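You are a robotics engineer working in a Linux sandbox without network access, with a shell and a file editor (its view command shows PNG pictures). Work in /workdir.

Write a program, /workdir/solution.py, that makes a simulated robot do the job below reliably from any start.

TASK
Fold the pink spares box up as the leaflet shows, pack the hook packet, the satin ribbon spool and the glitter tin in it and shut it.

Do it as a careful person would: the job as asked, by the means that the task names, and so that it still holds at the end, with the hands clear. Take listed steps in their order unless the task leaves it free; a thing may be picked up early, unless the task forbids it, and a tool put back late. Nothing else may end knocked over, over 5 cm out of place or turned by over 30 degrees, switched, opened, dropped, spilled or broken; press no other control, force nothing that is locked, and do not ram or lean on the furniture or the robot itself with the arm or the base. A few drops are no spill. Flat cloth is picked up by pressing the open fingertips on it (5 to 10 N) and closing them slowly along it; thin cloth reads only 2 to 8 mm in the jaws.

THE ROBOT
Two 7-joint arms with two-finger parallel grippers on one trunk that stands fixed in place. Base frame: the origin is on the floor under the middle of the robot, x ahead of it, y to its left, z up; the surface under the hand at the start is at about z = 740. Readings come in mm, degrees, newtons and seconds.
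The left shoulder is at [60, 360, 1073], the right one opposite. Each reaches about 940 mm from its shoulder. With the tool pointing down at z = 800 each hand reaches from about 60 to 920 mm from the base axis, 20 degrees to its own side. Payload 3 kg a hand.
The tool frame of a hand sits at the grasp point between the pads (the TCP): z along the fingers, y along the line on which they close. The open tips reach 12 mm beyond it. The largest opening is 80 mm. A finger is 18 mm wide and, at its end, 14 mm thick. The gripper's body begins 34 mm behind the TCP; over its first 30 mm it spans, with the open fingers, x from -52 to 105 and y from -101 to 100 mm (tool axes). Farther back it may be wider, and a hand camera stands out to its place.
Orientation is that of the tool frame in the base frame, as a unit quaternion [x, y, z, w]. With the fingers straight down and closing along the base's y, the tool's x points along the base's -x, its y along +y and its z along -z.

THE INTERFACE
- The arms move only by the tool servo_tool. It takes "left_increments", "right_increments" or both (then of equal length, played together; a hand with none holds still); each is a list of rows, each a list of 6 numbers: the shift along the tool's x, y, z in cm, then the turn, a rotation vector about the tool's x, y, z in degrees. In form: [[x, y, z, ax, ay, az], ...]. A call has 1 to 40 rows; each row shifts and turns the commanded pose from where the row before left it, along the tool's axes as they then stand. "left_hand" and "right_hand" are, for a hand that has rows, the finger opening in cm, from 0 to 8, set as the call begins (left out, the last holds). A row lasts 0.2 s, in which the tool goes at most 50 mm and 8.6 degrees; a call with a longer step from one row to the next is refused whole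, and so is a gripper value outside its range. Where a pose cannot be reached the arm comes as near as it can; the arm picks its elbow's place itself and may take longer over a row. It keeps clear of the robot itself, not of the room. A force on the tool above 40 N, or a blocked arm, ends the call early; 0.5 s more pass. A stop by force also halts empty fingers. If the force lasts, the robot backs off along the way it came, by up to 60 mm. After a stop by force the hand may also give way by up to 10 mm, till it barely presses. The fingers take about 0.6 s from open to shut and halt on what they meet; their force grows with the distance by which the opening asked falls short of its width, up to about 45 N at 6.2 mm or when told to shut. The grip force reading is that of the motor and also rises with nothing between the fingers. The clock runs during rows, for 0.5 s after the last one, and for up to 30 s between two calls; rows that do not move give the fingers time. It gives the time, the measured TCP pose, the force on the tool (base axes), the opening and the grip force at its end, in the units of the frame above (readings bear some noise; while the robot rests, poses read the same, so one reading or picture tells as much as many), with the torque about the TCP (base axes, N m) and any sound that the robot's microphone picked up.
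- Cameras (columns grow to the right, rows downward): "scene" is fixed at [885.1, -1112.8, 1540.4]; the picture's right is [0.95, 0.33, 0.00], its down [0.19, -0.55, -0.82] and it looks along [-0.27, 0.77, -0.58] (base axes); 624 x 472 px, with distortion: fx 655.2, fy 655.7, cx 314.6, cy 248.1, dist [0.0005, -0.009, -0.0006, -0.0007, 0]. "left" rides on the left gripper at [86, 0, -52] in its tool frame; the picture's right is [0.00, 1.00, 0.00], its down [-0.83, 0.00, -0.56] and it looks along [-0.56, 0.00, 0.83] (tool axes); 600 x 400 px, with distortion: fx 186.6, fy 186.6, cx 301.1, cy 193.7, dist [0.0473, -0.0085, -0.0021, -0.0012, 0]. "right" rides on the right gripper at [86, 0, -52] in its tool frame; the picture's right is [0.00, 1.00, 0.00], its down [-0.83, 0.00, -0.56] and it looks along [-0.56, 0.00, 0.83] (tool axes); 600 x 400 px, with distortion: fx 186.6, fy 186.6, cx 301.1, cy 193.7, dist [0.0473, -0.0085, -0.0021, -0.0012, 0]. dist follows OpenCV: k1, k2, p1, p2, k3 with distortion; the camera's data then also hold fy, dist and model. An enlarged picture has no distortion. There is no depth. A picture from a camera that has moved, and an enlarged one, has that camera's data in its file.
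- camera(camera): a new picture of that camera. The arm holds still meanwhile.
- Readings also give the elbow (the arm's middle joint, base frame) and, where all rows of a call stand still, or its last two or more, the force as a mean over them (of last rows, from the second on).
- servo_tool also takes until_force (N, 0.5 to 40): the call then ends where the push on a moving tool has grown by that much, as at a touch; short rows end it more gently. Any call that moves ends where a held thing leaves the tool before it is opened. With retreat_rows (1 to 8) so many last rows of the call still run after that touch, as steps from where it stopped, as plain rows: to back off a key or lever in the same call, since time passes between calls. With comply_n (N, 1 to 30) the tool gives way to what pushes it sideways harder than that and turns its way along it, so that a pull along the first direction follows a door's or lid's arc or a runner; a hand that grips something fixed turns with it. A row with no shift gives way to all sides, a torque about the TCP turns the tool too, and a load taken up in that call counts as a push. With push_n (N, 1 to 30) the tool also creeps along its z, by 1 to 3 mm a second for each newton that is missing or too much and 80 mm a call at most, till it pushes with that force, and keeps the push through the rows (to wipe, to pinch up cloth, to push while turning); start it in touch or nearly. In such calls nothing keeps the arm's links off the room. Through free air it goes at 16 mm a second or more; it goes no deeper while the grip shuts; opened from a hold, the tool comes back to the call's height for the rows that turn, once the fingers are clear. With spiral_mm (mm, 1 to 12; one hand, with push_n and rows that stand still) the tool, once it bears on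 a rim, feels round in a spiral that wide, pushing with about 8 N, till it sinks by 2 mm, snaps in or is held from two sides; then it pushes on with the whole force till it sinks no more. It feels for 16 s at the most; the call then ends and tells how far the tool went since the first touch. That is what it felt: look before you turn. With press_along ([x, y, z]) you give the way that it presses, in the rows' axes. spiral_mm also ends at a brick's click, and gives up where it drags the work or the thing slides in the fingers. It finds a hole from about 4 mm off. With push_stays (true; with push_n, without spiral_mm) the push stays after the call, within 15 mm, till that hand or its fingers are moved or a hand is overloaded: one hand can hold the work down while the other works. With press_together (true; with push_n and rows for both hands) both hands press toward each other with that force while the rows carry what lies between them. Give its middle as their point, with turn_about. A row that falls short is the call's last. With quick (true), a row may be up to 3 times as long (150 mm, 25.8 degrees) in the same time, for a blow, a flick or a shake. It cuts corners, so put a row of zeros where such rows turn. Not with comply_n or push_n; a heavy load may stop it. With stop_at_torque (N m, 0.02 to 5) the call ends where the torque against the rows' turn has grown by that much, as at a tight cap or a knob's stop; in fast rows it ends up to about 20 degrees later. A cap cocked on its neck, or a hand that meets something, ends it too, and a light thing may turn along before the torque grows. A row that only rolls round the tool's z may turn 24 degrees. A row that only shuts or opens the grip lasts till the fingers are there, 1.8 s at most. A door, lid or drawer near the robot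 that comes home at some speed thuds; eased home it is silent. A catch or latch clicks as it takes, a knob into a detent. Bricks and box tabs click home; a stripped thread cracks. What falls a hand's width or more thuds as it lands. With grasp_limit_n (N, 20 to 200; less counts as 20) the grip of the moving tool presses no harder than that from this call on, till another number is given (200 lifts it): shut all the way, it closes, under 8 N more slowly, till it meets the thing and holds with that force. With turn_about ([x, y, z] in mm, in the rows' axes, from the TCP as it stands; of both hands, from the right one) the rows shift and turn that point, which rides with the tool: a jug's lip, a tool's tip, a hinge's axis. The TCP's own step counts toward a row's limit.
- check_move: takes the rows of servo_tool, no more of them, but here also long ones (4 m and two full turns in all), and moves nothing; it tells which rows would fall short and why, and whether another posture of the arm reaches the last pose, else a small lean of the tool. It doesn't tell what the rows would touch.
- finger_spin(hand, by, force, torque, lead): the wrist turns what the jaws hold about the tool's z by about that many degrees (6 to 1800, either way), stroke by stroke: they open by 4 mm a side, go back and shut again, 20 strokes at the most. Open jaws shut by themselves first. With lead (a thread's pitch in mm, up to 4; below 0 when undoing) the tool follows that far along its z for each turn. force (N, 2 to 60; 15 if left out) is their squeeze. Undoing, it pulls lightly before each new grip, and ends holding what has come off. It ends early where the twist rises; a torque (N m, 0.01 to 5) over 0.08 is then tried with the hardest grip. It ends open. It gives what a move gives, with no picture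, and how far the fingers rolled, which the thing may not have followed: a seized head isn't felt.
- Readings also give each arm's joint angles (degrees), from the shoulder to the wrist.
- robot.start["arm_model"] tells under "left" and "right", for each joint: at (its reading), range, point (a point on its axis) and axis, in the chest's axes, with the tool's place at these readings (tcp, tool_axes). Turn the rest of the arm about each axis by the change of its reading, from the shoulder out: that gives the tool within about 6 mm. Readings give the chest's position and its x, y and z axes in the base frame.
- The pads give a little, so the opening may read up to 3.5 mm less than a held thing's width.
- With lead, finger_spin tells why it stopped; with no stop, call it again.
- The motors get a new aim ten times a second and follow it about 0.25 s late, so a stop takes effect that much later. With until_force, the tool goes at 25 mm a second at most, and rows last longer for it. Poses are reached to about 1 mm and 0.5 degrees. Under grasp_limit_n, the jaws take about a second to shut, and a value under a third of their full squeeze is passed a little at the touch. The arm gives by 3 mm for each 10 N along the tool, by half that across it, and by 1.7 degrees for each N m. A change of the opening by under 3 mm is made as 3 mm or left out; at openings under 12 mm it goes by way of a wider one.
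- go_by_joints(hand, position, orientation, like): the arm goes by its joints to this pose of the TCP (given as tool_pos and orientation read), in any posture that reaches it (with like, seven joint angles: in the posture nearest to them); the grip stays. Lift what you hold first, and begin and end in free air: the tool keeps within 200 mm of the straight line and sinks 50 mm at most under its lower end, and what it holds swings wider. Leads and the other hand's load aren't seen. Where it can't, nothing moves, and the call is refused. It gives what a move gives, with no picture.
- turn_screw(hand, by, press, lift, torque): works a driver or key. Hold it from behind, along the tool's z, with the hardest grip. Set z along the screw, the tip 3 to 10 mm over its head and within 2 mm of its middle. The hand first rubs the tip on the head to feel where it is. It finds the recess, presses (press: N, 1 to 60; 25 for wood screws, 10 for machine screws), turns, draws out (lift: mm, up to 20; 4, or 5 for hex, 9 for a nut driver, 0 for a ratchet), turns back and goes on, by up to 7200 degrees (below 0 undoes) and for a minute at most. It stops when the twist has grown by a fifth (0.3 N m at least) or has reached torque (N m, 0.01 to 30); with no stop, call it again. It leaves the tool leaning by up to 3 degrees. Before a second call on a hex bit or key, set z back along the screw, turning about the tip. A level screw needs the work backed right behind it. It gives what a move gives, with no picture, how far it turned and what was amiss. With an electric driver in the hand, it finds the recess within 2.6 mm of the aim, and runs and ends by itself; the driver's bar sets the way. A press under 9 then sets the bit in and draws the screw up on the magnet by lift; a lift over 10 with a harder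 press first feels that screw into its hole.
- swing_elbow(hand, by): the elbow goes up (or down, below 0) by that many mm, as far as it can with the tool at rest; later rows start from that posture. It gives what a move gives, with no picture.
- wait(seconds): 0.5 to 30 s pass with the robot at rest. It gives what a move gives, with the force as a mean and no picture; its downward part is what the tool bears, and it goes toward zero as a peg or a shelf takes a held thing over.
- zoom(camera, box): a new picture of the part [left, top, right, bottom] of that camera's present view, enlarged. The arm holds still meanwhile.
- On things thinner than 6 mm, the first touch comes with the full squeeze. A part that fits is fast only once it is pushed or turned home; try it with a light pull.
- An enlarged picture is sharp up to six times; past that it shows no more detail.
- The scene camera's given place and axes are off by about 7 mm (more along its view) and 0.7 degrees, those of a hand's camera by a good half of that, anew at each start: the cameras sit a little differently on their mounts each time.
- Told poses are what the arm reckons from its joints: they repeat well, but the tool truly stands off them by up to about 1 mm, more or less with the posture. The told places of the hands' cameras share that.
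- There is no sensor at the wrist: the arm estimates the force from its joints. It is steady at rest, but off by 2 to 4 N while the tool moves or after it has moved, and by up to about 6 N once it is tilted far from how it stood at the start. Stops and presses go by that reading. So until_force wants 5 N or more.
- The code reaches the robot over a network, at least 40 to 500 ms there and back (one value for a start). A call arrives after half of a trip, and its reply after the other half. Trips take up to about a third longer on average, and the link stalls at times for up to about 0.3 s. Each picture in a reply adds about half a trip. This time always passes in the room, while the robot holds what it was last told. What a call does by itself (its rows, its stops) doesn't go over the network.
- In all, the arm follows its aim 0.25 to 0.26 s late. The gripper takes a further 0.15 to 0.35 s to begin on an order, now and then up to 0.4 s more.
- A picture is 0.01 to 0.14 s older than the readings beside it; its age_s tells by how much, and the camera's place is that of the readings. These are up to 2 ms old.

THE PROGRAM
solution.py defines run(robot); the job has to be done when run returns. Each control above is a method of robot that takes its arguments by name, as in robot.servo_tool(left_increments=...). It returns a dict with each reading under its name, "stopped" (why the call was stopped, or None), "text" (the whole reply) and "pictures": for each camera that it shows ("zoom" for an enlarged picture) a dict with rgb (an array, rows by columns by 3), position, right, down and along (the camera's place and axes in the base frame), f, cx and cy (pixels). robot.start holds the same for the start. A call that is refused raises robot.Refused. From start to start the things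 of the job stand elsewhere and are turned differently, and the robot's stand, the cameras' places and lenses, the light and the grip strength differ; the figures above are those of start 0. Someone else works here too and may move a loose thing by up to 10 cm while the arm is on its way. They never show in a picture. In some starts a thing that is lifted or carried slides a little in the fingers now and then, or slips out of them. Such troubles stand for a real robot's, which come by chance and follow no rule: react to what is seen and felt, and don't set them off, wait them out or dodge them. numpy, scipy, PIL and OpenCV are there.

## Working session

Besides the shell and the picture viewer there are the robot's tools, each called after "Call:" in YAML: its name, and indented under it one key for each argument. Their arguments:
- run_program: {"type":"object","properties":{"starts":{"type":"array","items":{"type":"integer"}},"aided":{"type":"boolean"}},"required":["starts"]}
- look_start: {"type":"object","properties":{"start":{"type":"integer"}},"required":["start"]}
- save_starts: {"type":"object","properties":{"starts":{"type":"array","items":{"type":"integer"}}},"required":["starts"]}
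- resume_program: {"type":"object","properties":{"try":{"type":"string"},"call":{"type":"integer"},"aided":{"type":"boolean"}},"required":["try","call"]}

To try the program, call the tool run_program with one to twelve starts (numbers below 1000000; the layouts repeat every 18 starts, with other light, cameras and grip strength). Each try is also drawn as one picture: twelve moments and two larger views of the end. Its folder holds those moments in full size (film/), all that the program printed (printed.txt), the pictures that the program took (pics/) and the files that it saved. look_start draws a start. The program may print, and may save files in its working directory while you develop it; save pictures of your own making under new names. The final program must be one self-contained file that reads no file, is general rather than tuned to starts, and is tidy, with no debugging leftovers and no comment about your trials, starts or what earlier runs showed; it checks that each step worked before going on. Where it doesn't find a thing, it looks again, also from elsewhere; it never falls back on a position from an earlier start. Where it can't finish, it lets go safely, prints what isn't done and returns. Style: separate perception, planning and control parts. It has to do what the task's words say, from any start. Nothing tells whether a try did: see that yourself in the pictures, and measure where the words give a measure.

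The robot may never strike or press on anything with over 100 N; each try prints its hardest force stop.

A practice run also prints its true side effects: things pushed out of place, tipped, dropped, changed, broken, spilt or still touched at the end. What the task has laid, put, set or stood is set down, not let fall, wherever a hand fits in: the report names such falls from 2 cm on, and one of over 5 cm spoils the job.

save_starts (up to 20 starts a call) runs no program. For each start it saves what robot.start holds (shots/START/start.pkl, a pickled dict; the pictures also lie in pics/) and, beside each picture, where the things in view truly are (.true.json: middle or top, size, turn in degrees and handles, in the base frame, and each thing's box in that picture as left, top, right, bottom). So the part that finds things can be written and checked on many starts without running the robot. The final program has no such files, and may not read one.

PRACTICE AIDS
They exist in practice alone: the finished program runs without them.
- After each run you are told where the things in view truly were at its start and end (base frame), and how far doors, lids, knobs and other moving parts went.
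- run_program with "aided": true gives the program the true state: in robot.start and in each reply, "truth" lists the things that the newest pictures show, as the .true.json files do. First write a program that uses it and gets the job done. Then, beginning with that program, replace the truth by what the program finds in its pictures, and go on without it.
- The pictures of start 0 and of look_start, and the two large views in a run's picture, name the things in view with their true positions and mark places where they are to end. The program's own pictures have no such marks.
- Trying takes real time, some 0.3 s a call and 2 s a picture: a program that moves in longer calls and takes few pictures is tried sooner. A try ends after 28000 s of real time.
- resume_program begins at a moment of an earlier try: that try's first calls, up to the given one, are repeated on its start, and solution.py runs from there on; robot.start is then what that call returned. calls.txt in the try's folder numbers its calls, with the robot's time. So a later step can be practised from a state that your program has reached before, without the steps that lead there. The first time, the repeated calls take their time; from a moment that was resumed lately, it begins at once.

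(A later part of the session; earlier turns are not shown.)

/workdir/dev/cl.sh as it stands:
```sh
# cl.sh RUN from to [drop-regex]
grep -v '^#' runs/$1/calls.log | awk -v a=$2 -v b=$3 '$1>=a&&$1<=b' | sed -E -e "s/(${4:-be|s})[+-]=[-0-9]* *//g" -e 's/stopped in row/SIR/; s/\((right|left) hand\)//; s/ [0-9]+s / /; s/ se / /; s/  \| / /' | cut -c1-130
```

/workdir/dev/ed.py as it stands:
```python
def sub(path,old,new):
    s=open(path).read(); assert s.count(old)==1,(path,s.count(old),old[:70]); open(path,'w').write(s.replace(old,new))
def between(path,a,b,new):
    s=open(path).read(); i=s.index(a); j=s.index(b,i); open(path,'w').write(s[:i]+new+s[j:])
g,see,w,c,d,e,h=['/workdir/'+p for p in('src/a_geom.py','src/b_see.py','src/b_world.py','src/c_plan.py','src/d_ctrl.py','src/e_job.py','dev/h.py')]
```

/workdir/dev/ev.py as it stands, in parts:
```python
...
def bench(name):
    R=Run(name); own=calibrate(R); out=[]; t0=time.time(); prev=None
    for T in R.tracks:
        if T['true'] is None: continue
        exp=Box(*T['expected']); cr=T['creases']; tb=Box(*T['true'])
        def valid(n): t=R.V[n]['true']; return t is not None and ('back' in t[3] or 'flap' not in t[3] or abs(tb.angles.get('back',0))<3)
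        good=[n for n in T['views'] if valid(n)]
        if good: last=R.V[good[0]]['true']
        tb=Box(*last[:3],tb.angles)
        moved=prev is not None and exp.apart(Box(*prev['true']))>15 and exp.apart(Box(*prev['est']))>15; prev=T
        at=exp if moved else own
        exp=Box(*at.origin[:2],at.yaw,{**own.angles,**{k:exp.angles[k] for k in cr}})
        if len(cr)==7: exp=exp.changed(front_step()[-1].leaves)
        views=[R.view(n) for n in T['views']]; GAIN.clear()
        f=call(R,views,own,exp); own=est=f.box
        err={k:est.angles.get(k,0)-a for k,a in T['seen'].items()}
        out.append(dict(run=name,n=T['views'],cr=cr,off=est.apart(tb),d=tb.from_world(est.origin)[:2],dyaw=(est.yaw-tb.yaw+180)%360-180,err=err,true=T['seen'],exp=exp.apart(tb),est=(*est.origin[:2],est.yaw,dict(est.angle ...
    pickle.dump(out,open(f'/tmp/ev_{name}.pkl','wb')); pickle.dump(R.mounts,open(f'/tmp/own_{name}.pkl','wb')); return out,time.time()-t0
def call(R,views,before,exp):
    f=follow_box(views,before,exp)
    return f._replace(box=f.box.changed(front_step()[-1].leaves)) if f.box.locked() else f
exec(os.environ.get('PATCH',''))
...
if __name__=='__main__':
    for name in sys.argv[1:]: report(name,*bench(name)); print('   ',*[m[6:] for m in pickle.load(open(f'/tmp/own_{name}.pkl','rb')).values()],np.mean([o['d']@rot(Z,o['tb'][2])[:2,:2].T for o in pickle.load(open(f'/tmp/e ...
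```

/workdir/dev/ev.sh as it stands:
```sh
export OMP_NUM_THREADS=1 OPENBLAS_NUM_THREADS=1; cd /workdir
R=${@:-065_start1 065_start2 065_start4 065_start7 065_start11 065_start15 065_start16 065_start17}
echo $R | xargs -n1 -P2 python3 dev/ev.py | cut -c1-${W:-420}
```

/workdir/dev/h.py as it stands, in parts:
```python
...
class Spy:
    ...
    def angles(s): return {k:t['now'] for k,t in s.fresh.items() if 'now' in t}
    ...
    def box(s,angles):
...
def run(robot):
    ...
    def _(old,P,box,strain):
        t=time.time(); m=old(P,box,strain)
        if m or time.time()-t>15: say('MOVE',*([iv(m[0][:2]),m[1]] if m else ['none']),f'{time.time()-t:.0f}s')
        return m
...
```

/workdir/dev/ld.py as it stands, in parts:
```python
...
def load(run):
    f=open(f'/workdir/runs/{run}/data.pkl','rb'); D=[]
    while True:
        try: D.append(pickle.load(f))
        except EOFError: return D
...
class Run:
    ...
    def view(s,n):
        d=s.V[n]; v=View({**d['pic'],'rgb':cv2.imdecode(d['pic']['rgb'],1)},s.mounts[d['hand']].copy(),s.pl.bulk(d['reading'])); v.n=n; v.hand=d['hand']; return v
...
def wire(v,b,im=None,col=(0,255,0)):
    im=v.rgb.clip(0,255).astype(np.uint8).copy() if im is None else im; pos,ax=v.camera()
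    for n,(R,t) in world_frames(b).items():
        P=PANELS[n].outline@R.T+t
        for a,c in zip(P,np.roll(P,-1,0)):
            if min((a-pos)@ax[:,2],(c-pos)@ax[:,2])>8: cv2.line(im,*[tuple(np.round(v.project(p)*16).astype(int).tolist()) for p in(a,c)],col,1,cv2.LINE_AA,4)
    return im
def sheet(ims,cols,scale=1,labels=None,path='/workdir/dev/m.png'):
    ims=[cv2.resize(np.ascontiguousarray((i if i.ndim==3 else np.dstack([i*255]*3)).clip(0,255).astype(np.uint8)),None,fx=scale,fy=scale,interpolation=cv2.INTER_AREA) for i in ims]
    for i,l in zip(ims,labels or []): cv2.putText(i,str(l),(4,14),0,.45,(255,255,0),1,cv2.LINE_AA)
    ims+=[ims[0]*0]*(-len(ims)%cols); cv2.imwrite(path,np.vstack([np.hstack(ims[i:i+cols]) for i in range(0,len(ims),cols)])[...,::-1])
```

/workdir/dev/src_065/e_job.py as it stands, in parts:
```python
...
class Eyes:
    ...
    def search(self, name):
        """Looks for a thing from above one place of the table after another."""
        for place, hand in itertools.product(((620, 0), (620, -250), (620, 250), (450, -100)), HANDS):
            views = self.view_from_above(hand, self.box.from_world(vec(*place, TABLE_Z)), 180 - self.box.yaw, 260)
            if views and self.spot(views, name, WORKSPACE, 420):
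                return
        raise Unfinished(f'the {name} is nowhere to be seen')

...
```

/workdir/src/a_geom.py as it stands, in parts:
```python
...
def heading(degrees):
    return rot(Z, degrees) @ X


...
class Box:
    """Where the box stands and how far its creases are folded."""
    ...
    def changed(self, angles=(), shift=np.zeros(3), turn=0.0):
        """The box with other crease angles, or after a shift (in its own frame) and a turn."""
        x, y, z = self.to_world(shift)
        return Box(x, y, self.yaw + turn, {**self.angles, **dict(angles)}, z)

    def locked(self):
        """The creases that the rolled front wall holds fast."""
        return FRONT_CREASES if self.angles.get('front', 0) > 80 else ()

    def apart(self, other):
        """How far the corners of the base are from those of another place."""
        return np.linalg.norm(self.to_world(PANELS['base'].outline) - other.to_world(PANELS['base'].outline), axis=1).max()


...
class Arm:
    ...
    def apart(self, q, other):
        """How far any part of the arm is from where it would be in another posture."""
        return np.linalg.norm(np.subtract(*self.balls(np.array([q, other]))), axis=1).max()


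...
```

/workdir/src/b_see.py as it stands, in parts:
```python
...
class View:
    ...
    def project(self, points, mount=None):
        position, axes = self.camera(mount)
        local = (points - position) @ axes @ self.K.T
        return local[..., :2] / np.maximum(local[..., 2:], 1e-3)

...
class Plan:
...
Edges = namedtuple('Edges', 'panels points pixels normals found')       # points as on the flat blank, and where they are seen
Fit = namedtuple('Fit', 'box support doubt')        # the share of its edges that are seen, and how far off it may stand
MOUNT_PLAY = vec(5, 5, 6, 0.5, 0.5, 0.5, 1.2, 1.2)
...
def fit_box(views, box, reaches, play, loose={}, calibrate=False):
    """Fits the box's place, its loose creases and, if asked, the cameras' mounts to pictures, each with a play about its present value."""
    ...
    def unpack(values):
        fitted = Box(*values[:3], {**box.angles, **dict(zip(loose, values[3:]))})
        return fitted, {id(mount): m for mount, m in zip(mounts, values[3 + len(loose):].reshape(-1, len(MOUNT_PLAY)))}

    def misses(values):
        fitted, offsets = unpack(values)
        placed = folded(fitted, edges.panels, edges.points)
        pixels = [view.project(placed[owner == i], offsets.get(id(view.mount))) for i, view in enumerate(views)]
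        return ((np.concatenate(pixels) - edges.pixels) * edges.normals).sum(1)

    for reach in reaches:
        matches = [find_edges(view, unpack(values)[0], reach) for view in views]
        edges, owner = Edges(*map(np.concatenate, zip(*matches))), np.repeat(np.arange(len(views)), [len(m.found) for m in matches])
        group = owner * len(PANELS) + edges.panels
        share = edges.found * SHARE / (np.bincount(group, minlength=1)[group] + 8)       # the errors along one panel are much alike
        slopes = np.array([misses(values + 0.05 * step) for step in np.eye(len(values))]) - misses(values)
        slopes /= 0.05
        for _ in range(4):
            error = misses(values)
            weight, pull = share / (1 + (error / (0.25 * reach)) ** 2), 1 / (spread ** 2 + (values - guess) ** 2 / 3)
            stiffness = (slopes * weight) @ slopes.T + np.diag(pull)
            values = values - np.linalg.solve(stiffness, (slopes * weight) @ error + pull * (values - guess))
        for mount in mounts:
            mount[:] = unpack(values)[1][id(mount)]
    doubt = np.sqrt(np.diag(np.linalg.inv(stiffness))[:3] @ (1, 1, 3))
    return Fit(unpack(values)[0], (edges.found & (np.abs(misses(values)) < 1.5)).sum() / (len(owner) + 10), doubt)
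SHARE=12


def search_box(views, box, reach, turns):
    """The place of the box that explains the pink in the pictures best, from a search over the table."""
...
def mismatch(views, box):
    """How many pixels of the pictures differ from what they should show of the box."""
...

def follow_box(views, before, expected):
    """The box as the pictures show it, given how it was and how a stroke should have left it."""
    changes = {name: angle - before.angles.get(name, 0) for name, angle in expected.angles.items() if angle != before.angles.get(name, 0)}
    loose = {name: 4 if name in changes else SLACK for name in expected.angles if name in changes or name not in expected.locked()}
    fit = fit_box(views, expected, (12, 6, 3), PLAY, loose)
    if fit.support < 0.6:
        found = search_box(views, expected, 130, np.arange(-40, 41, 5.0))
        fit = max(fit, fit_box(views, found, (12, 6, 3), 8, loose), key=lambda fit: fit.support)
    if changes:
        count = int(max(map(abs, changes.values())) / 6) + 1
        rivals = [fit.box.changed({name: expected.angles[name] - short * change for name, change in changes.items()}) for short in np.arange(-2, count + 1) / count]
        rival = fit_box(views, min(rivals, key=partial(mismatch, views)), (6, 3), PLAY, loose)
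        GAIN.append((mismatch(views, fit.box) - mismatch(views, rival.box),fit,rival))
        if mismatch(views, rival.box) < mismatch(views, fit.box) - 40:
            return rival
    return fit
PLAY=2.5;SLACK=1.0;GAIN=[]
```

```bash
cd /workdir; export OMP_NUM_THREADS=1 OPENBLAS_NUM_THREADS=1; ls runs | grep -E '^06[1-4]' | tr '\n' ' '; W=400 sh dev/ev.sh $(ls runs | grep -E '^06[124]_start[0-9]+$') 2>&1 | grep -v '^    '; cat > dev/v3.py <<'E'
exec(open('/workdir/dev/ld.py').read())
ims=[];L=[]
for a in sys.argv[1:]:
    name,n=a.split(':'); R=Run(name); o=[o for o in pickle.load(open(f'/tmp/ev_{name}.pkl','rb')) if o['n'][-1]==int(n)][0]; print(a,o['cr'],np.round(o['gain'],2).tolist())
    for n in o['n']:
        v=R.view(n); im=v.rgb.clip(0,255)*(0.55+0.45*v.clear[...,None]); ims.append(wire(v,Box(*o['est']),wire(v,Box(*o['tb']),im.astype(np.uint8)),(255,0,0))); L.append(f'{name} {n}')
sheet(ims,2,1,L)
E
python3 dev/v3.py 065_start1:359 065_start7:507 065_start7:87
```

```text
061_start5 061_start6 061_start8 061_start9 062_start10 062_start12 062_start14 062_start16 063_start10 063_start12 063_start16 064_start10 064_start12 064_start14 064_start16 Traceback (most recent call last):
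  File "/workdir/dev/ev.py", line 40, in <module>
  File "/workdir/dev/ev.py", line 10, in bench
  File "/workdir/dev/ev.py", line 5, in calibrate
IndexError: list index out of range
Traceback (most recent call last):
  File "/workdir/dev/ev.py", line 40, in <module>
  File "/workdir/dev/ev.py", line 10, in bench
  File "/workdir/dev/ev.py", line 5, in calibrate
IndexError: list index out of range
Traceback (most recent call last):
  File "/workdir/dev/ev.py", line 40, in <module>
  File "/workdir/dev/ev.py", line 10, in bench
  File "/workdir/dev/ev.py", line 5, in calibrate
IndexError: list index out of range
Traceback (most recent call last):
  File "/workdir/dev/ev.py", line 40, in <module>
  File "/workdir/dev/ev.py", line 10, in bench
  File "/workdir/dev/ev.py", line 5, in calibrate
IndexError: list index out of range
061_start5 43 off med 0.9 90% 1.4 max 2.5 sup 0.86/0.72 9s | #147 fe-92/86; #252 fe-86/68; 
061_start6 49 off med 1.1 90% 1.6 max 2.0 sup 0.87/0.74 11s | #374 fe-97/84; 
061_start9 43 off med 1.1 90% 2.1 max 2.5 sup 0.82/0.73 10s | #150 fe-92/85; #282 inner5/4; #319 front0/7; 
061_start8 44 off med 1.6 90% 3.3 max 18.5 sup 0.80/0.25 12s | #138 fe+92/86; #208 inner34/5 front0/15; #236 3mm(0.5); #241 15mm(1.4); #285 19mm(1.7); #291 10mm(0.4); #316 3mm(1.2); #336 13mm(1.7); 
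062_start10 45 off med 1.5 90% 2.2 max 2.8 sup 0.84/0.32 11s | #132 fe+94/85; #224 inner12/1; #235 front0/12; #241 inner20/2; #275 front20/14; #307 inner11/1; #326 s+81/86; 
062_start12 83 off med 1.3 90% 2.5 max 23.4 sup 0.87/0.35 19s | #141 fe+92/85; #235 inner12/1 front0/11; #247 11mm(1.1); #276 3mm(0.4); #308 inner55/1; #346 front41/34; #362 inner54/79; #600 3mm(0.4); #654 23mm(0.4) w+89/74; 
062_start14 41 off med 1.0 90% 1.5 max 1.9 sup 0.87/0.62 10s | #98 s-12/19; #289 front0/9 inner20/5; 
062_start16 84 off med 1.3 90% 2.2 max 18.5 sup 0.90/0.27 19s | #184 front0/9 inner13/6; #197 11mm(1.4); #255 inner57/6; #284 fe-79/86; #296 inner60/39; #654 11mm(0.6) w+104/90 flap71/57 lid0/6 w-90/80; #676 18mm(0.3); 
065_start1:359 ['wing-'] [[76.78, 93.55, 54.54, 0.92, 0.93]]
065_start7:507 ['wing+'] [[44.6, 93.64, 50.25, 0.88, 0.94]]
065_start7:87 ['side-'] [[-1.51, 7.0, 9.81, 0.75, 0.75]]
```

View /workdir/dev/m.png

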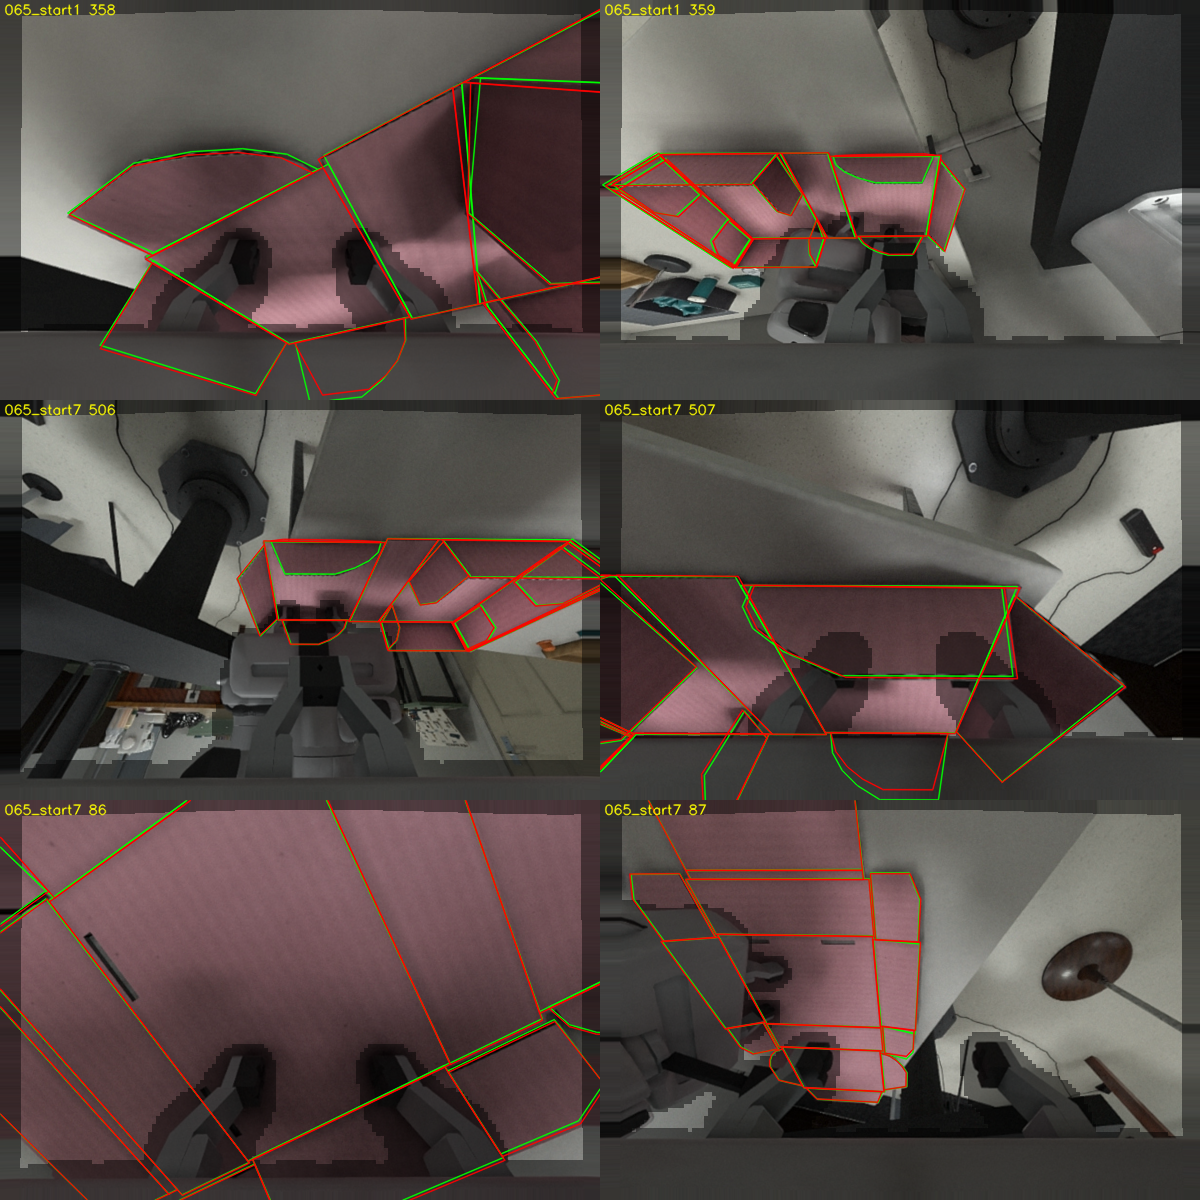

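```bash
cd /workdir/dev; export OMP_NUM_THREADS=1 OPENBLAS_NUM_THREADS=1; cat > /tmp/e.py <<'E'
from ed import *
between(see,"def follow_box(","PLAY=2.5",'''def follow_box(views, before, expected, creases):
    """The box as the pictures show it, given how it was and how a stroke should have left it and some of its creases."""
    def fitted(box, play, slack):
        loose = {name: slack if name in creases else SLACK for name in box.angles if name not in box.locked()}
        return fit_box(views, box, (12, 6, 3), play, loose)

    fit = fitted(expected, PLAY, 3)
    if fit.support < 0.6:
        fit = max(fit, fitted(search_box(views, expected, 130, np.arange(-40, 41, 5.0)), 8, 3), key=lambda fit: fit.support)
    if creases:
        old, new = (np.array([box.angles.get(name, 0) for name in creases]) for box in (before, expected))
        count = int(np.abs(new - old).max() / 6) + 1
        rivals = [fit.box.changed(zip(creases, old + (new - old) * k / count)) for k in range(count + 3)]
        rival = fitted(min(rivals, key=partial(mismatch, views)), PLAY, 10)
        GAIN.append((mismatch(views, fit.box) - mismatch(views, rival.box),fit,rival))
        if mismatch(views, rival.box) < mismatch(views, fit.box) - 120:
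            return rival
    return fit
''')
sub('/workdir/dev/ev.py',"""    f=follow_box(views,before,exp)
""","""    if cr[:1]==['inner']: cr=cr+['front']; exp=exp.changed({'front':0})
    f=follow_box(views,before,exp,cr)
""")
sub('/workdir/dev/ev.py',"def call(R,views,before,exp):","def call(R,views,before,exp,cr):")
sub('/workdir/dev/ev.py',"call(R,views,own,exp)","call(R,views,own,exp,cr)")
sub('/workdir/dev/ev.py',"; print('   ',*[m[6:]","#; print('   ',*[m[6:]")
E
PYTHONPATH=. python3 /tmp/e.py; cd ..; cat > dev/gain.py <<'E'
import pickle,glob,numpy as np
good=[];bad=[]
for f in sorted(glob.glob('/tmp/ev_06*.pkl')):
    for o in pickle.load(open(f,'rb')):
        for g,a,b,sa,sb in o.get('gain',[]):
            t=o['true'].get(o['cr'][0])
            if t is not None and abs(a-b)>6: (good if abs(a-t)<abs(b-t) else bad).append((round(g),f"{o['run'][1:3]}/{o['run'][9:]}#{o['n'][-1]} {o['cr'][0]} {a:.0f}>{b:.0f} t{t:.0f} {sa:.2f}/{sb:.2f}"))
print('nominal right',*sorted(good)[::-1][:8],sep='\n'); print('rival right',*sorted(bad)[:22],sep='\n')
E
W=330 sh dev/ev.sh $(ls runs | grep -E '^06[125]_start[0-9]+$') 2>&1; python3 dev/gain.py
```

```text
061_start5 43 off med 0.8 90% 1.3 max 2.5 sup 0.86/0.73 10s | #147 fe-92/86; #252 fe-86/68; #351 inner9/0; 
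061_start6 49 off med 1.1 90% 1.5 max 1.9 sup 0.87/0.74 11s | #193 inner-8/-1; #374 fe-97/84; #390 inner1/1; 
061_start8 44 off med 1.6 90% 2.3 max 2.8 sup 0.88/0.62 12s | #138 fe+92/86; #188 inner0/4; #229 inner36/6; 
061_start9 43 off med 1.1 90% 1.8 max 2.3 sup 0.85/0.73 11s | #150 fe-92/85; #247 inner6/4; #282 inner6/4; 
062_start10 45 off med 1.5 90% 2.2 max 10.4 sup 0.82/0.42 12s | #132 fe+94/85; #224 inner12/1; #235 10mm(1.0) front0/12 s+81/86; #275 front37/14 fe-90/84; #307 inner25/1; #326 s+81/86; 
062_start12 83 off med 1.3 90% 2.6 max 23.4 sup 0.87/0.36 20s | #141 fe+92/85; #178 inner4/1; #235 inner12/1 front0/11; #247 11mm(1.1); #265 3mm(0.4); #276 3mm(0.4); #308 inner58/1; #362 inner57/79; #600 3mm(0.4); #654 23mm(0.4) w+89/74; 
062_start14 41 off med 1.0 90% 1.6 max 2.1 sup 0.88/0.70 11s | #98 s-13/19; #289 front0/9 inner19/5; 
065_start1 53 off med 1.3 90% 2.1 max 2.8 sup 0.89/0.69 14s | #188 fe+92/85; 
062_start16 84 off med 1.3 90% 2.2 max 18.5 sup 0.91/0.27 22s | #184 front0/9 inner13/6; #197 11mm(1.4); #244 fe+76/85; #255 inner60/6; #284 fe-78/86; #654 14mm(0.3) flap63/57 lid0/6 w+104/90; #676 18mm(0.3); 
065_start15 65 off med 1.1 90% 1.6 max 3.0 sup 0.90/0.58 16s | #138 fe+93/86; #371 w-49/71; 
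065_start11 83 off med 1.3 90% 2.9 max 4.3 sup 0.90/0.68 18s | #425 4mm(0.4); #483 4mm(0.6); #500 4mm(0.6); #515 4mm(0.6); #524 4mm(0.6); #526 4mm(0.6); #551 4mm(0.6); #559 3mm(0.6); 
065_start16 56 off med 1.1 90% 1.7 max 2.6 sup 0.91/0.69 14s | 
065_start17 75 off med 1.1 90% 1.9 max 3.0 sup 0.89/0.66 17s | #149 fe+93/85; #421 3mm(0.4); 
065_start2 75 off med 1.2 90% 2.6 max 4.2 sup 0.90/0.69 16s | #515 3mm(0.5); #526 4mm(0.5); #528 4mm(0.5); #537 4mm(0.7); #539 4mm(0.6); 
065_start4 79 off med 1.0 90% 1.6 max 3.0 sup 0.91/0.65 17s | #145 fe+93/85; #195 fe+90/84; 
065_start7 82 off med 1.3 90% 2.3 max 3.2 sup 0.90/0.66 19s | #87 s-8/15; #311 s+80/87; #530 3mm(0.3); #652 3mm(0.7); 
nominal right
(1786, '62/14#311 front 20>10 t19 0.77/0.89')
(163, '61/5#307 inner 2>19 t0 0.82/0.88')
(84, '61/5#375 inner 1>19 t0 0.83/0.86')
(83, '62/14#234 top 18>26 t12 0.86/0.87')
(80, '62/10#253 front 20>27 t23 0.65/0.66')
(78, '65/1#359 wing- 93>55 t91 0.93/0.93')
(56, '61/9#247 inner 6>17 t4 0.77/0.82')
(47, '65/16#184 front 22>6 t22 0.89/0.87')
rival right
(-83, '61/9#195 inner 13>4 t5 0.84/0.83')
(-31, '65/11#175 inner 76>83 t79 0.84/0.82')
(-7, '62/12#141 front ear+ 92>85 t85 0.68/0.78')
(56, '62/16#221 front 5>13 t16 0.83/0.90')
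(173, '62/16#184 top 69>46 t32 0.84/0.79')
(240, '65/17#345 flap 53>61 t59 0.85/0.92')
(432, '62/10#224 top 48>42 t32 0.53/0.82')
(556, '61/8#229 inner 59>36 t6 0.76/0.92')
(583, '61/8#270 inner 51>31 t6 0.76/0.90')
(737, '61/8#322 inner 48>32 t6 0.77/0.92')
(1787, '62/12#235 top 71>42 t34 0.72/0.80')
(3453, '61/8#247 inner 57>24 t6 0.66/0.84')
(3507, '62/12#295 front 90>42 t42 0.79/0.94')
(3627, '62/10#275 front 90>37 t14 0.63/0.81')
(3953, '62/16#284 front 90>52 t51 0.57/0.78')
(3958, '65/7#230 inner 78>0 t-0 0.82/0.89')
(4290, '62/16#334 front 90>54 t52 0.57/0.95')
(4381, '62/12#346 front 90>32 t34 0.65/0.54')
(4726, '62/16#244 front 90>44 t44 0.79/0.91')
(5458, '61/8#291 inner 77>28 t6 0.62/0.78')
(5637, '65/17#111 side+ 76>17 t16 0.61/0.88')
(5779, '62/10#307 front 90>8 t8 0.59/0.81')
```

```bash
cd /workdir; export OMP_NUM_THREADS=1 OPENBLAS_NUM_THREADS=1; python3 dev/v3.py 062_start12:654 062_start16:654 062_start16:676 062_start12:247; awk -F'[# ]' '$2>=168 && $2<=312' runs/065_start7/log.txt | cut -c1-130; sh dev/cl.sh 065_start7 171 190 'front|top|inner'
```

```text
062_start12:654 ['back'] [[-0.88, 38.04, 38.05, 0.83, 0.82]]
062_start16:654 ['back'] [[4458.92, 31.61, 38.07, 0.33, 0.8]]
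062_start16:676 ['back'] [[-0.35, 41.23, 41.29, 0.85, 0.85]]
062_start12:247 [] []
#179 348s ! r stopped in row 4 (left hand): F at 40 N 
#183 355s   FAILED r cost 1 hold [45 104] [10 -0 -2]
#185 355s   see lr moved 8 off 2.0 fit 0.05 inner 1/0 top 1/-0
#187 361s ! l stopped in row 2 (left hand): F at 40 N 
#188 363s FOLD THE INNER WALL OVER
#201 387s ! r stopped in row 3 (left hand): F at 40 N 
#205 393s   FAILED r cost 2 hold [52 104] [-10 0 0]
#207 393s   see lr moved 8 off 2.6 fit 0.02 inner 1/0 top 1/-0
#209 399s FOLD THE INNER WALL OVER
#228 441s   ok r cost 6 hold [45 104] [10 -0 -2]
#230 441s   see lr moved 5 off 1.5 fit 0.04 inner -0/-0 top 6/-0
#234 450s FOLD THE INNER WALL OVER
#246 470s ! r stopped in row 4 (left hand): F at 40 N 
#249 475s ! r stopped in row 6 (left hand): F at 40 N 
#252 479s   FAILED r cost 14 hold [59 104] [10 -0 2]
#254 479s   see lr moved 11 off 2.0 fit 0.03 inner 0/1 top 1/1
#258 488s MOVE [0 0] -20 13s
#266 515s   ok l cost 0
#267 515s   see l moved 37 off 1.8 fit 0.01
#267 515s FOLD THE INNER WALL OVER
#286 555s   ok r cost 16 hold [-59 104] [10 -0 -2]
#288 555s   see lr moved 5 off 3.2 fit 0.01 inner 77/77 top 5/1
#288 555s LIFT THE FRONT WALL
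#302 582s   see r moved 3 off 3.6 fit 0.03
#309 595s   ok r cost 2 hold [-7 104] [-10 0 2]
#311 595s   see lr moved 3 off 3.1 fit 0.03 front 18/nan
#311 595s ROLL THE INNER WALL IN
171 l 8 [46 104 16] F [0 1 -1] w80 [669 -59 69] be+=-29 be-=-32 fe+=82 fe-=85 s+=86 s-=88
172 l 4 [45 104 16] F [1 10 28] w80 [669 -59 69] be+=-29 be-=-32 fe+=82 fe-=85 s+=86 s-=88
173 l 3 [45 104 16] F [-0 8 29] w80 [669 -59 69] be+=-29 be-=-32 fe+=82 fe-=85 s+=86 s-=88
174 r 14 [-8 -142 140] F [-1 2 -0] w30 [669 -59 69] be+=-29 be-=-32 fe+=82 fe-=85 s+=86
176 r 4 [-8 -140 37] F [-2 2 0] w80 [669 -59 69] be+=-29 be-=-32 fe+=82 fe-=85 s+=86
177 r 5 [-8 -133 15] F [-0 -0 1] w80 [669 -59 69] be+=-29 be-=-32 fe+=82 fe-=85 s+=86
178 r 4 [-9 -132 16] F [-1 -8 0] w80 [669 -59 68] be+=-29 be-=-32 fe+=82 fe-=85 s+=86
179 r 5 [-12 -130 16] F [0 1 -0] w80 SIR 4 : F at 40 N [665 -59 68] be+=-29 be-=-32 fe+=82 fe-=85 s+=86
180 l 4 [43 104 15] F [1 10 28] w80 [666 -59 68] be+=-29 be-=-32 fe+=82 fe-=85 s+=86
181 l 3 [43 104 16] F [-0 4 26] w80 [666 -59 68] be+=-29 be-=-32 fe+=82 fe-=85 s+=86
182 r 6 [-7 -107 16] F [-1 -5 3] w80 [664 -59 67] be+=-29 fe+=81 fe-=85 s+=86 s-=88
183 r 5 [-7 -111 130] F [-1 0 -2] w80 [664 -59 67] be+=-29 be-=-32 fe+=81 fe-=85 s+=86
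186 r 14 [-314 111 347] F [0 -0 -1] w80 [664 -59 67] be+=-29 be-=-32 fe+=81 fe-=85 s+=86 s-=88
187 l 6 [45 100 16] F [-1 1 -0] w80 SIR 2 : F at 40 N [663 -59 67] be+=-29 be-=-32 fe+=81 fe-=85 s+=86 s-=88
188 l 6 [65 104 132] F [-1 2 -0] w80 [662 -58 67] be+=-29 be-=-32 fe+=81 fe-=85 s+=86 s-=88
189 l 17 [52 103 140] F [-1 1 -0] w80 [662 -58 67] be+=-29 be-=-32 fe+=81 fe-=85 s+=86 s-=88
190 go l 0 [53 104 140] F [-0 0 -0] w80 [662 -58 67] be+=-29 be-=-32 fe+=81 fe-=85 s+=86 s-=88
```

View /workdir/dev/m.png

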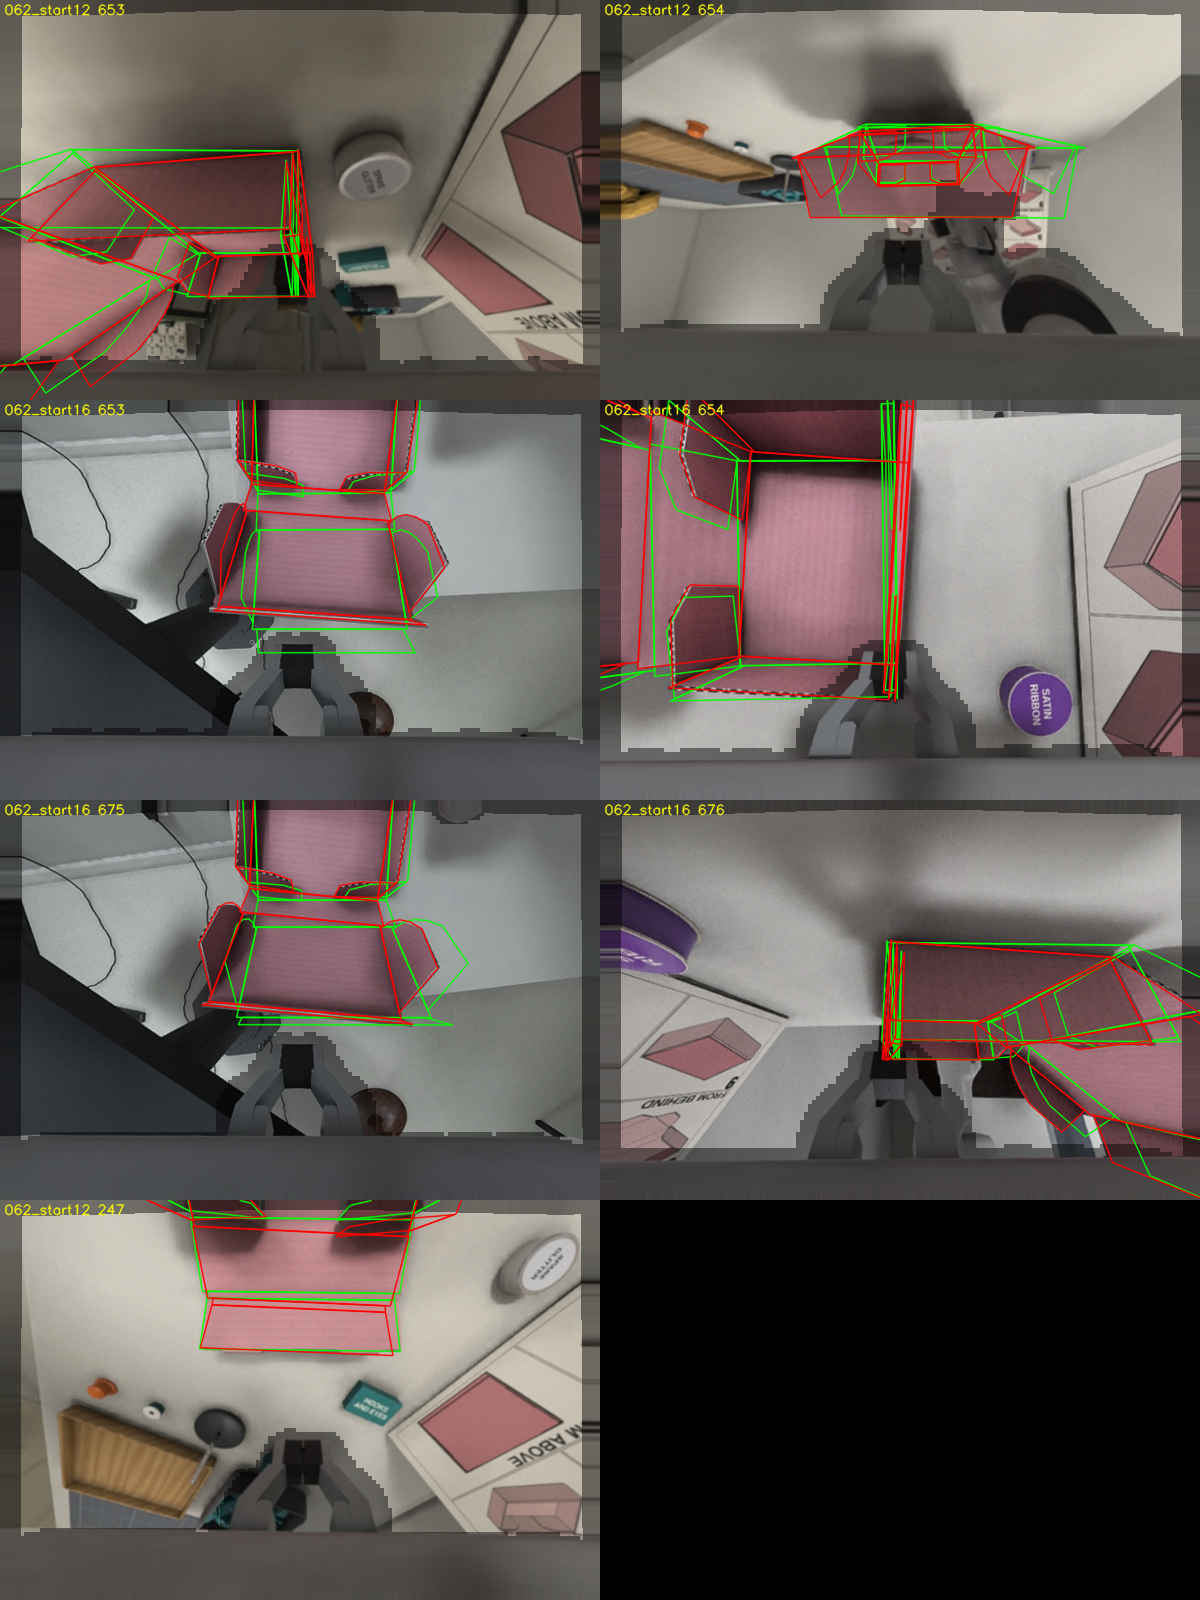

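```bash
cd /workdir; for s in 1 2 4 7 11 15 16 17; do python3 - $s <<'E'
import sys,re
L=open(f'/workdir/runs/065_start{sys.argv[1]}/calls.log').read().split('\n')
i=[k for k,l in enumerate(L) if 'FOLD THE INNER' in l][-1]; j=next(k for k in range(i,len(L)) if re.search(r' (ok|FAILED) ',L[k]))
k=next(k for k in range(i,j) if re.search(r' se . 5 \[\S+ -13\d 1\d\]',L[k]))
print(sys.argv[1],L[j].split('s ',1)[1],'|',*[re.search(r'\[.*?\] F \[.*?\]',l).group(0) for l in L[k:k+4]],'|',*[re.search(r'\| \[.*?\]',L[q]).group(0)[2:] for q in(k,k+3)],'H',[re.search(r'F \[.*?\]',l).group(0) for l in L[i:k] if re.search(r' se . 3 \[\S+ 10\d 1',l)])
E
done; sh dev/cl.sh 065_start7 219 229 'front|top|inner' | cut -c1-70;  sh dev/cl.sh 065_start7 243 251 'front|top|inner' | cut -c1-70
```

```text
1   ok r cost 1 hold [52 104] [10 -0 0] | [-8 -133 15] F [-2 -1 -0] [-9 -133 15] F [-1 -9 -1] [-13 -127 14] F [-3 -25 -0] [-12 -113 48] F [-10 -17 11] | [540 83 68] [534 84 67] H []
2   ok l cost 1 hold [52 104] [10 -0 0] | [-9 -135 14] F [-0 -2 -0] [-9 -132 14] F [-1 -11 4] [-10 -129 14] F [-0 -26 9] [-11 -118 42] F [-4 -23 9] | [528 -119 -152] [532 -124 -152] H ['F [5 -1 27]']
7   ok r cost 16 hold [-59 104] [10 -0 -2] | [16 -135 15] F [-1 -1 0] [14 -132 16] F [2 -10 -0] [14 -128 18] F [5 -25 0] [15 -107 45] F [0 -7 2] | [651 -55 62] [647 -54 62] H ['F [1 3 27]']
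11   ok r cost 1 hold [52 104] [10 -0 0] | [-8 -136 15] F [-3 -5 5] [-8 -134 15] F [-1 -10 4] [-12 -129 14] F [-4 -25 2] [-9 -114 46] F [-4 -14 7] | [635 -136 39] [631 -132 38] H ['F [1 0 28]']
15   ok r cost 1 hold [45 104] [10 -0 -2] | [8 -134 15] F [0 -0 3] [7 -131 15] F [-0 -11 1] [4 -126 17] F [-3 -24 2] [7 -109 47] F [-3 -10 7] | [591 -199 70] [586 -199 69] H ['F [1 3 28]']
17   ok r cost 1 hold [52 104] [10 -0 0] | [-8 -134 15] F [0 -2 1] [-8 -133 15] F [0 -10 1] [-9 -127 14] F [-2 -24 -1] [-10 -115 47] F [-6 -19 10] | [612 -115 26] [610 -109 25] H ['F [-1 2 26]']
220 r 4 [-1 -140 37] F [-0 1 -0] w80 [658 -58 67] be+=-29 be-=-32 fe+=
221 r 5 [-0 -134 15] F [-1 0 -0] w80 [658 -58 67] be+=-29 be-=-32 fe+=
222 r 4 [-3 -130 16] F [-1 -10 -2] w80 [657 -58 66] be+=-29 be-=-32 fe
223 r 5 [-7 -126 18] F [-5 -25 1] w80 [653 -58 66] be+=-29 be-=-32 fe+
224 r 6 [-1 -78 42] F [-1 -1 -3] w80 [655 -58 66] be+=-29 fe+=82 fe-=8
225 r 9 [-1 -56 56] F [0 1 -0] w80 [655 -58 66] be+=-29 fe+=82 fe-=85 
226 r 14 [-1 -54 45] F [0 2 -2] w80 [655 -58 66] be+=-29 fe+=82 fe-=85
227 wa r 0 [-1 -54 45] F [0 1 -2] w80 [655 -58 66] be+=-29 fe+=82 fe-=
228 r 10 [-1 -107 151] F [1 1 -1] w80 [655 -58 66] be+=-29 be-=-32 fe+
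243 r 4 [-8 -140 37] F [0 1 1] w80 [655 -57 66] be+=-29 be-=-32 fe+=81
244 r 5 [-8 -134 14] F [-1 -2 2] w80 [655 -57 66] be+=-29 fe+=81 fe-=8
245 r 4 [-8 -132 14] F [0 -8 1] w80 [655 -58 66] be+=-29 fe+=81 fe-=85
246 r 5 [-12 -128 15] F [-0 0 0] w80 SIR 4 : F at 40 N [650 -57 65] be
247 l 4 [55 104 16] F [4 10 27] w80 [651 -57 65] be+=-29 fe+=81 fe-=85
248 l 3 [55 104 16] F [2 4 27] w80 [651 -58 65] be+=-29 fe+=81 fe-=85 
249 r 6 [-13 -123 16] F [0 1 -0] w80 SIR 6 : F at 40 N [646 -56 65] be
250 l 4 [55 105 15] F [3 10 28] w80 [646 -57 65] be+=-29 fe+=81 fe-=85
251 l 3 [55 105 15] F [1 11 28] w80 [646 -57 65] be+=-29 fe+=81 fe-=85Traceback (most recent call last):
  File "<stdin>", line 5, in <module>
AttributeError: 'NoneType' object has no attribute 'group'
Traceback (most recent call last):
  File "<stdin>", line 5, in <module>
AttributeError: 'NoneType' object has no attribute 'group'
```

```bash
cd /workdir/dev; export OMP_NUM_THREADS=1 OPENBLAS_NUM_THREADS=1; cat > /tmp/e.py <<'E'
from ed import *
s=open(see).read(); s=s[:s.index("def follow_box(")]+'''def follow_box(views, box, span):
    """The box as the pictures show it, starting from how it is believed to be. Span gives some creases before and after a stroke."""
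    def fitted(box, play, slack):
        loose = {name: slack if name in span else 1 for name in {**box.angles, **span} if name not in box.locked()}
        return fit_box(views, box, (12, 6, 3), play, loose)

    fit = fitted(box, 2.5, 3)
    if fit.support < SUP or fit.box.apart(box) > 6:
        fit = max(fit, fitted(search_box(views, box, 130, np.arange(-40, 41, 5.0)), 8, 3), key=lambda fit: fit.support * fit.count ** 0.3)
    if span:
        old, new = np.array(list(span.values())).T
        count = int(np.abs(new - old).max() / 6) + 1
        rivals = [fit.box.changed(zip(span, old + (new - old) * k / count)) for k in range(count + 3)]
        rival = fitted(min(rivals, key=partial(mismatch, views)), 2.5, 10)
        GAIN.append((mismatch(views, fit.box) - mismatch(views, rival.box),fit,rival))
        if mismatch(views, rival.box) < mismatch(views, fit.box) - 200:
            return rival
    return fit
GAIN=[];SUP=.75
'''
s=s.replace("'box support doubt')        # the share of its edges that are seen, and how far off it may stand","'box count support doubt')      # how many edge points are seen, their share, and how far off the box may stand")
s=s.replace("    return Fit(unpack(values)[0], (edges.found & (np.abs(misses(values)) < 1.5)).sum() / (len(owner) + 10), doubt)\nSHARE=12\n","    count = (edges.found & (np.abs(misses(values)) < 1.5)).sum()\n    return Fit(unpack(values)[0], count, count / (len(owner) + 10), doubt)\n").replace("* SHARE /","* 12 /")
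open(see,'w').write(s)
sub('/workdir/dev/ev.py',"f=follow_box(views,before,exp,cr)","f=follow_box(views,exp,{k:(before.angles.get(k,0),exp.angles[k]) for k in cr})")
E
PYTHONPATH=. python3 /tmp/e.py; cd ..; cat > dev/pert.py <<'E'
exec(open('/workdir/dev/ld.py').read()); exec(os.environ.get('PATCH',''))
rng=np.random.default_rng(1)
for name in sys.argv[1:]:
    R=Run(name); out=[]; t=time.time()
    for o in pickle.load(open(f'/tmp/ev_{name}.pkl','rb')):
        if o['cr']: continue
        b=Box(*o['est']); V=[R.view(n) for n in o['n']]
        for d in (rng.uniform(6,25),rng.uniform(25,100)):
            f=follow_box(V,b.changed(shift=d*heading(rng.uniform(0,360)),turn=rng.uniform(-1,1)*min(d/3,25)),{}); out.append((o['n'][0],d,f.box.apart(b),f.support,f.doubt,f.count))
    print(name,len(out),f'{time.time()-t:.0f}s',*[f'#{n} {d:.0f}>{e:.0f} s{s:.2f} d{u:.1f} n{c};' for n,d,e,s,u,c in out if e>3.5],flush=True)
E
echo 065_start1 065_start4 065_start7 065_start11 | xargs -n1 -P2 python3 dev/pert.py
```

```text
065_start1 68 17s #428 42>21 s0.16 d1.8 n25;
065_start4 120 30s #199 91>7 s0.43 d0.8 n130; #323 83>10 s0.48 d0.6 n172; #425 13>7 s0.84 d2.6 n200; #425 82>49 s0.60 d3.9 n134; #443 42>47 s0.09 d1.4 n23; #445 22>27 s0.10 d0.9 n25; #445 80>88 s0.53 d1.0 n79; #450 97>27 s0.38 d0.7 n88; #467 39>48 s0.28 d1.4 n47; #472 63>148 s0.44 d0.9 n76; #484 38>45 s0.37 d0.8 n69; #489 85>40 s0.43 d1.0 n61; #506 56>6 s0.67 d0.4 n130; #521 72>18 s0.40 d1.4 n199; #527 71>26 s0.47 d0.8 n62; #536 96>4 s0.60 d1.1 n228; #542 66>32 s0.32 d1.7 n78; #575 43>6 s0.69 d0.4 n133; #577 83>56 s0.26 d1.7 n133; #582 61>15 s0.51 d1.1 n261;
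065_start7 116 29s #267 88>4 s0.62 d0.7 n157; #277 83>27 s0.20 d1.2 n43; #569 54>86 s0.31 d1.2 n50; #571 72>25 s0.36 d1.2 n62; #576 71>7 s0.37 d0.8 n73; #589 77>48 s0.12 d2.1 n21; #594 96>41 s0.19 d1.1 n42; #605 66>66 s0.20 d1.6 n25; #610 59>33 s0.10 d1.3 n21;
065_start11 128 32s #439 97>115 s0.23 d4.0 n23; #446 63>18 s0.21 d0.8 n47; #455 38>17 s0.09 d0.9 n20; #460 85>10 s0.42 d0.9 n108; #505 72>65 s0.38 d1.7 n139; #511 71>25 s0.45 d1.2 n68; #524 66>16 s0.55 d1.5 n292; #532 44>7 s0.61 d1.1 n232; #564 83>9 s0.66 d0.9 n341; #578 58>14 s0.41 d1.0 n88; #590 87>97 s0.17 d1.6 n85;
```

```bash
cd /workdir; export OMP_NUM_THREADS=1 OPENBLAS_NUM_THREADS=1; cat > dev/v4.py <<'E'
exec(open('/workdir/dev/ld.py').read())
ims=[];L=[]
for name in ('065_start1','065_start15','065_start16','065_start7','065_start2','065_start11'):
    R=Run(name); seen=set()
    for d in R.D:
        if d['kind'] in('spot','in_box') and (d['kind'],d['name']) not in seen:
            seen.add((d['kind'],d['name'])); n=d['views'][0]; t=R.V[n]['things'].get(d['name'])
            if t is None: continue
            v=R.view(n); c=np.clip(v.project(np.array(t['centre'],float)),(75,75),(524,324)).astype(int); im=v.rgb*(0.6+0.4*v.clear[...,None])
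            ims.append(im[c[1]-75:c[1]+75,c[0]-75:c[0]+75]); L.append(f"{name[9:]}#{n}")
sheet(ims,7,1.15,L)
E
python3 dev/v4.py
```

```text
(no output)
```

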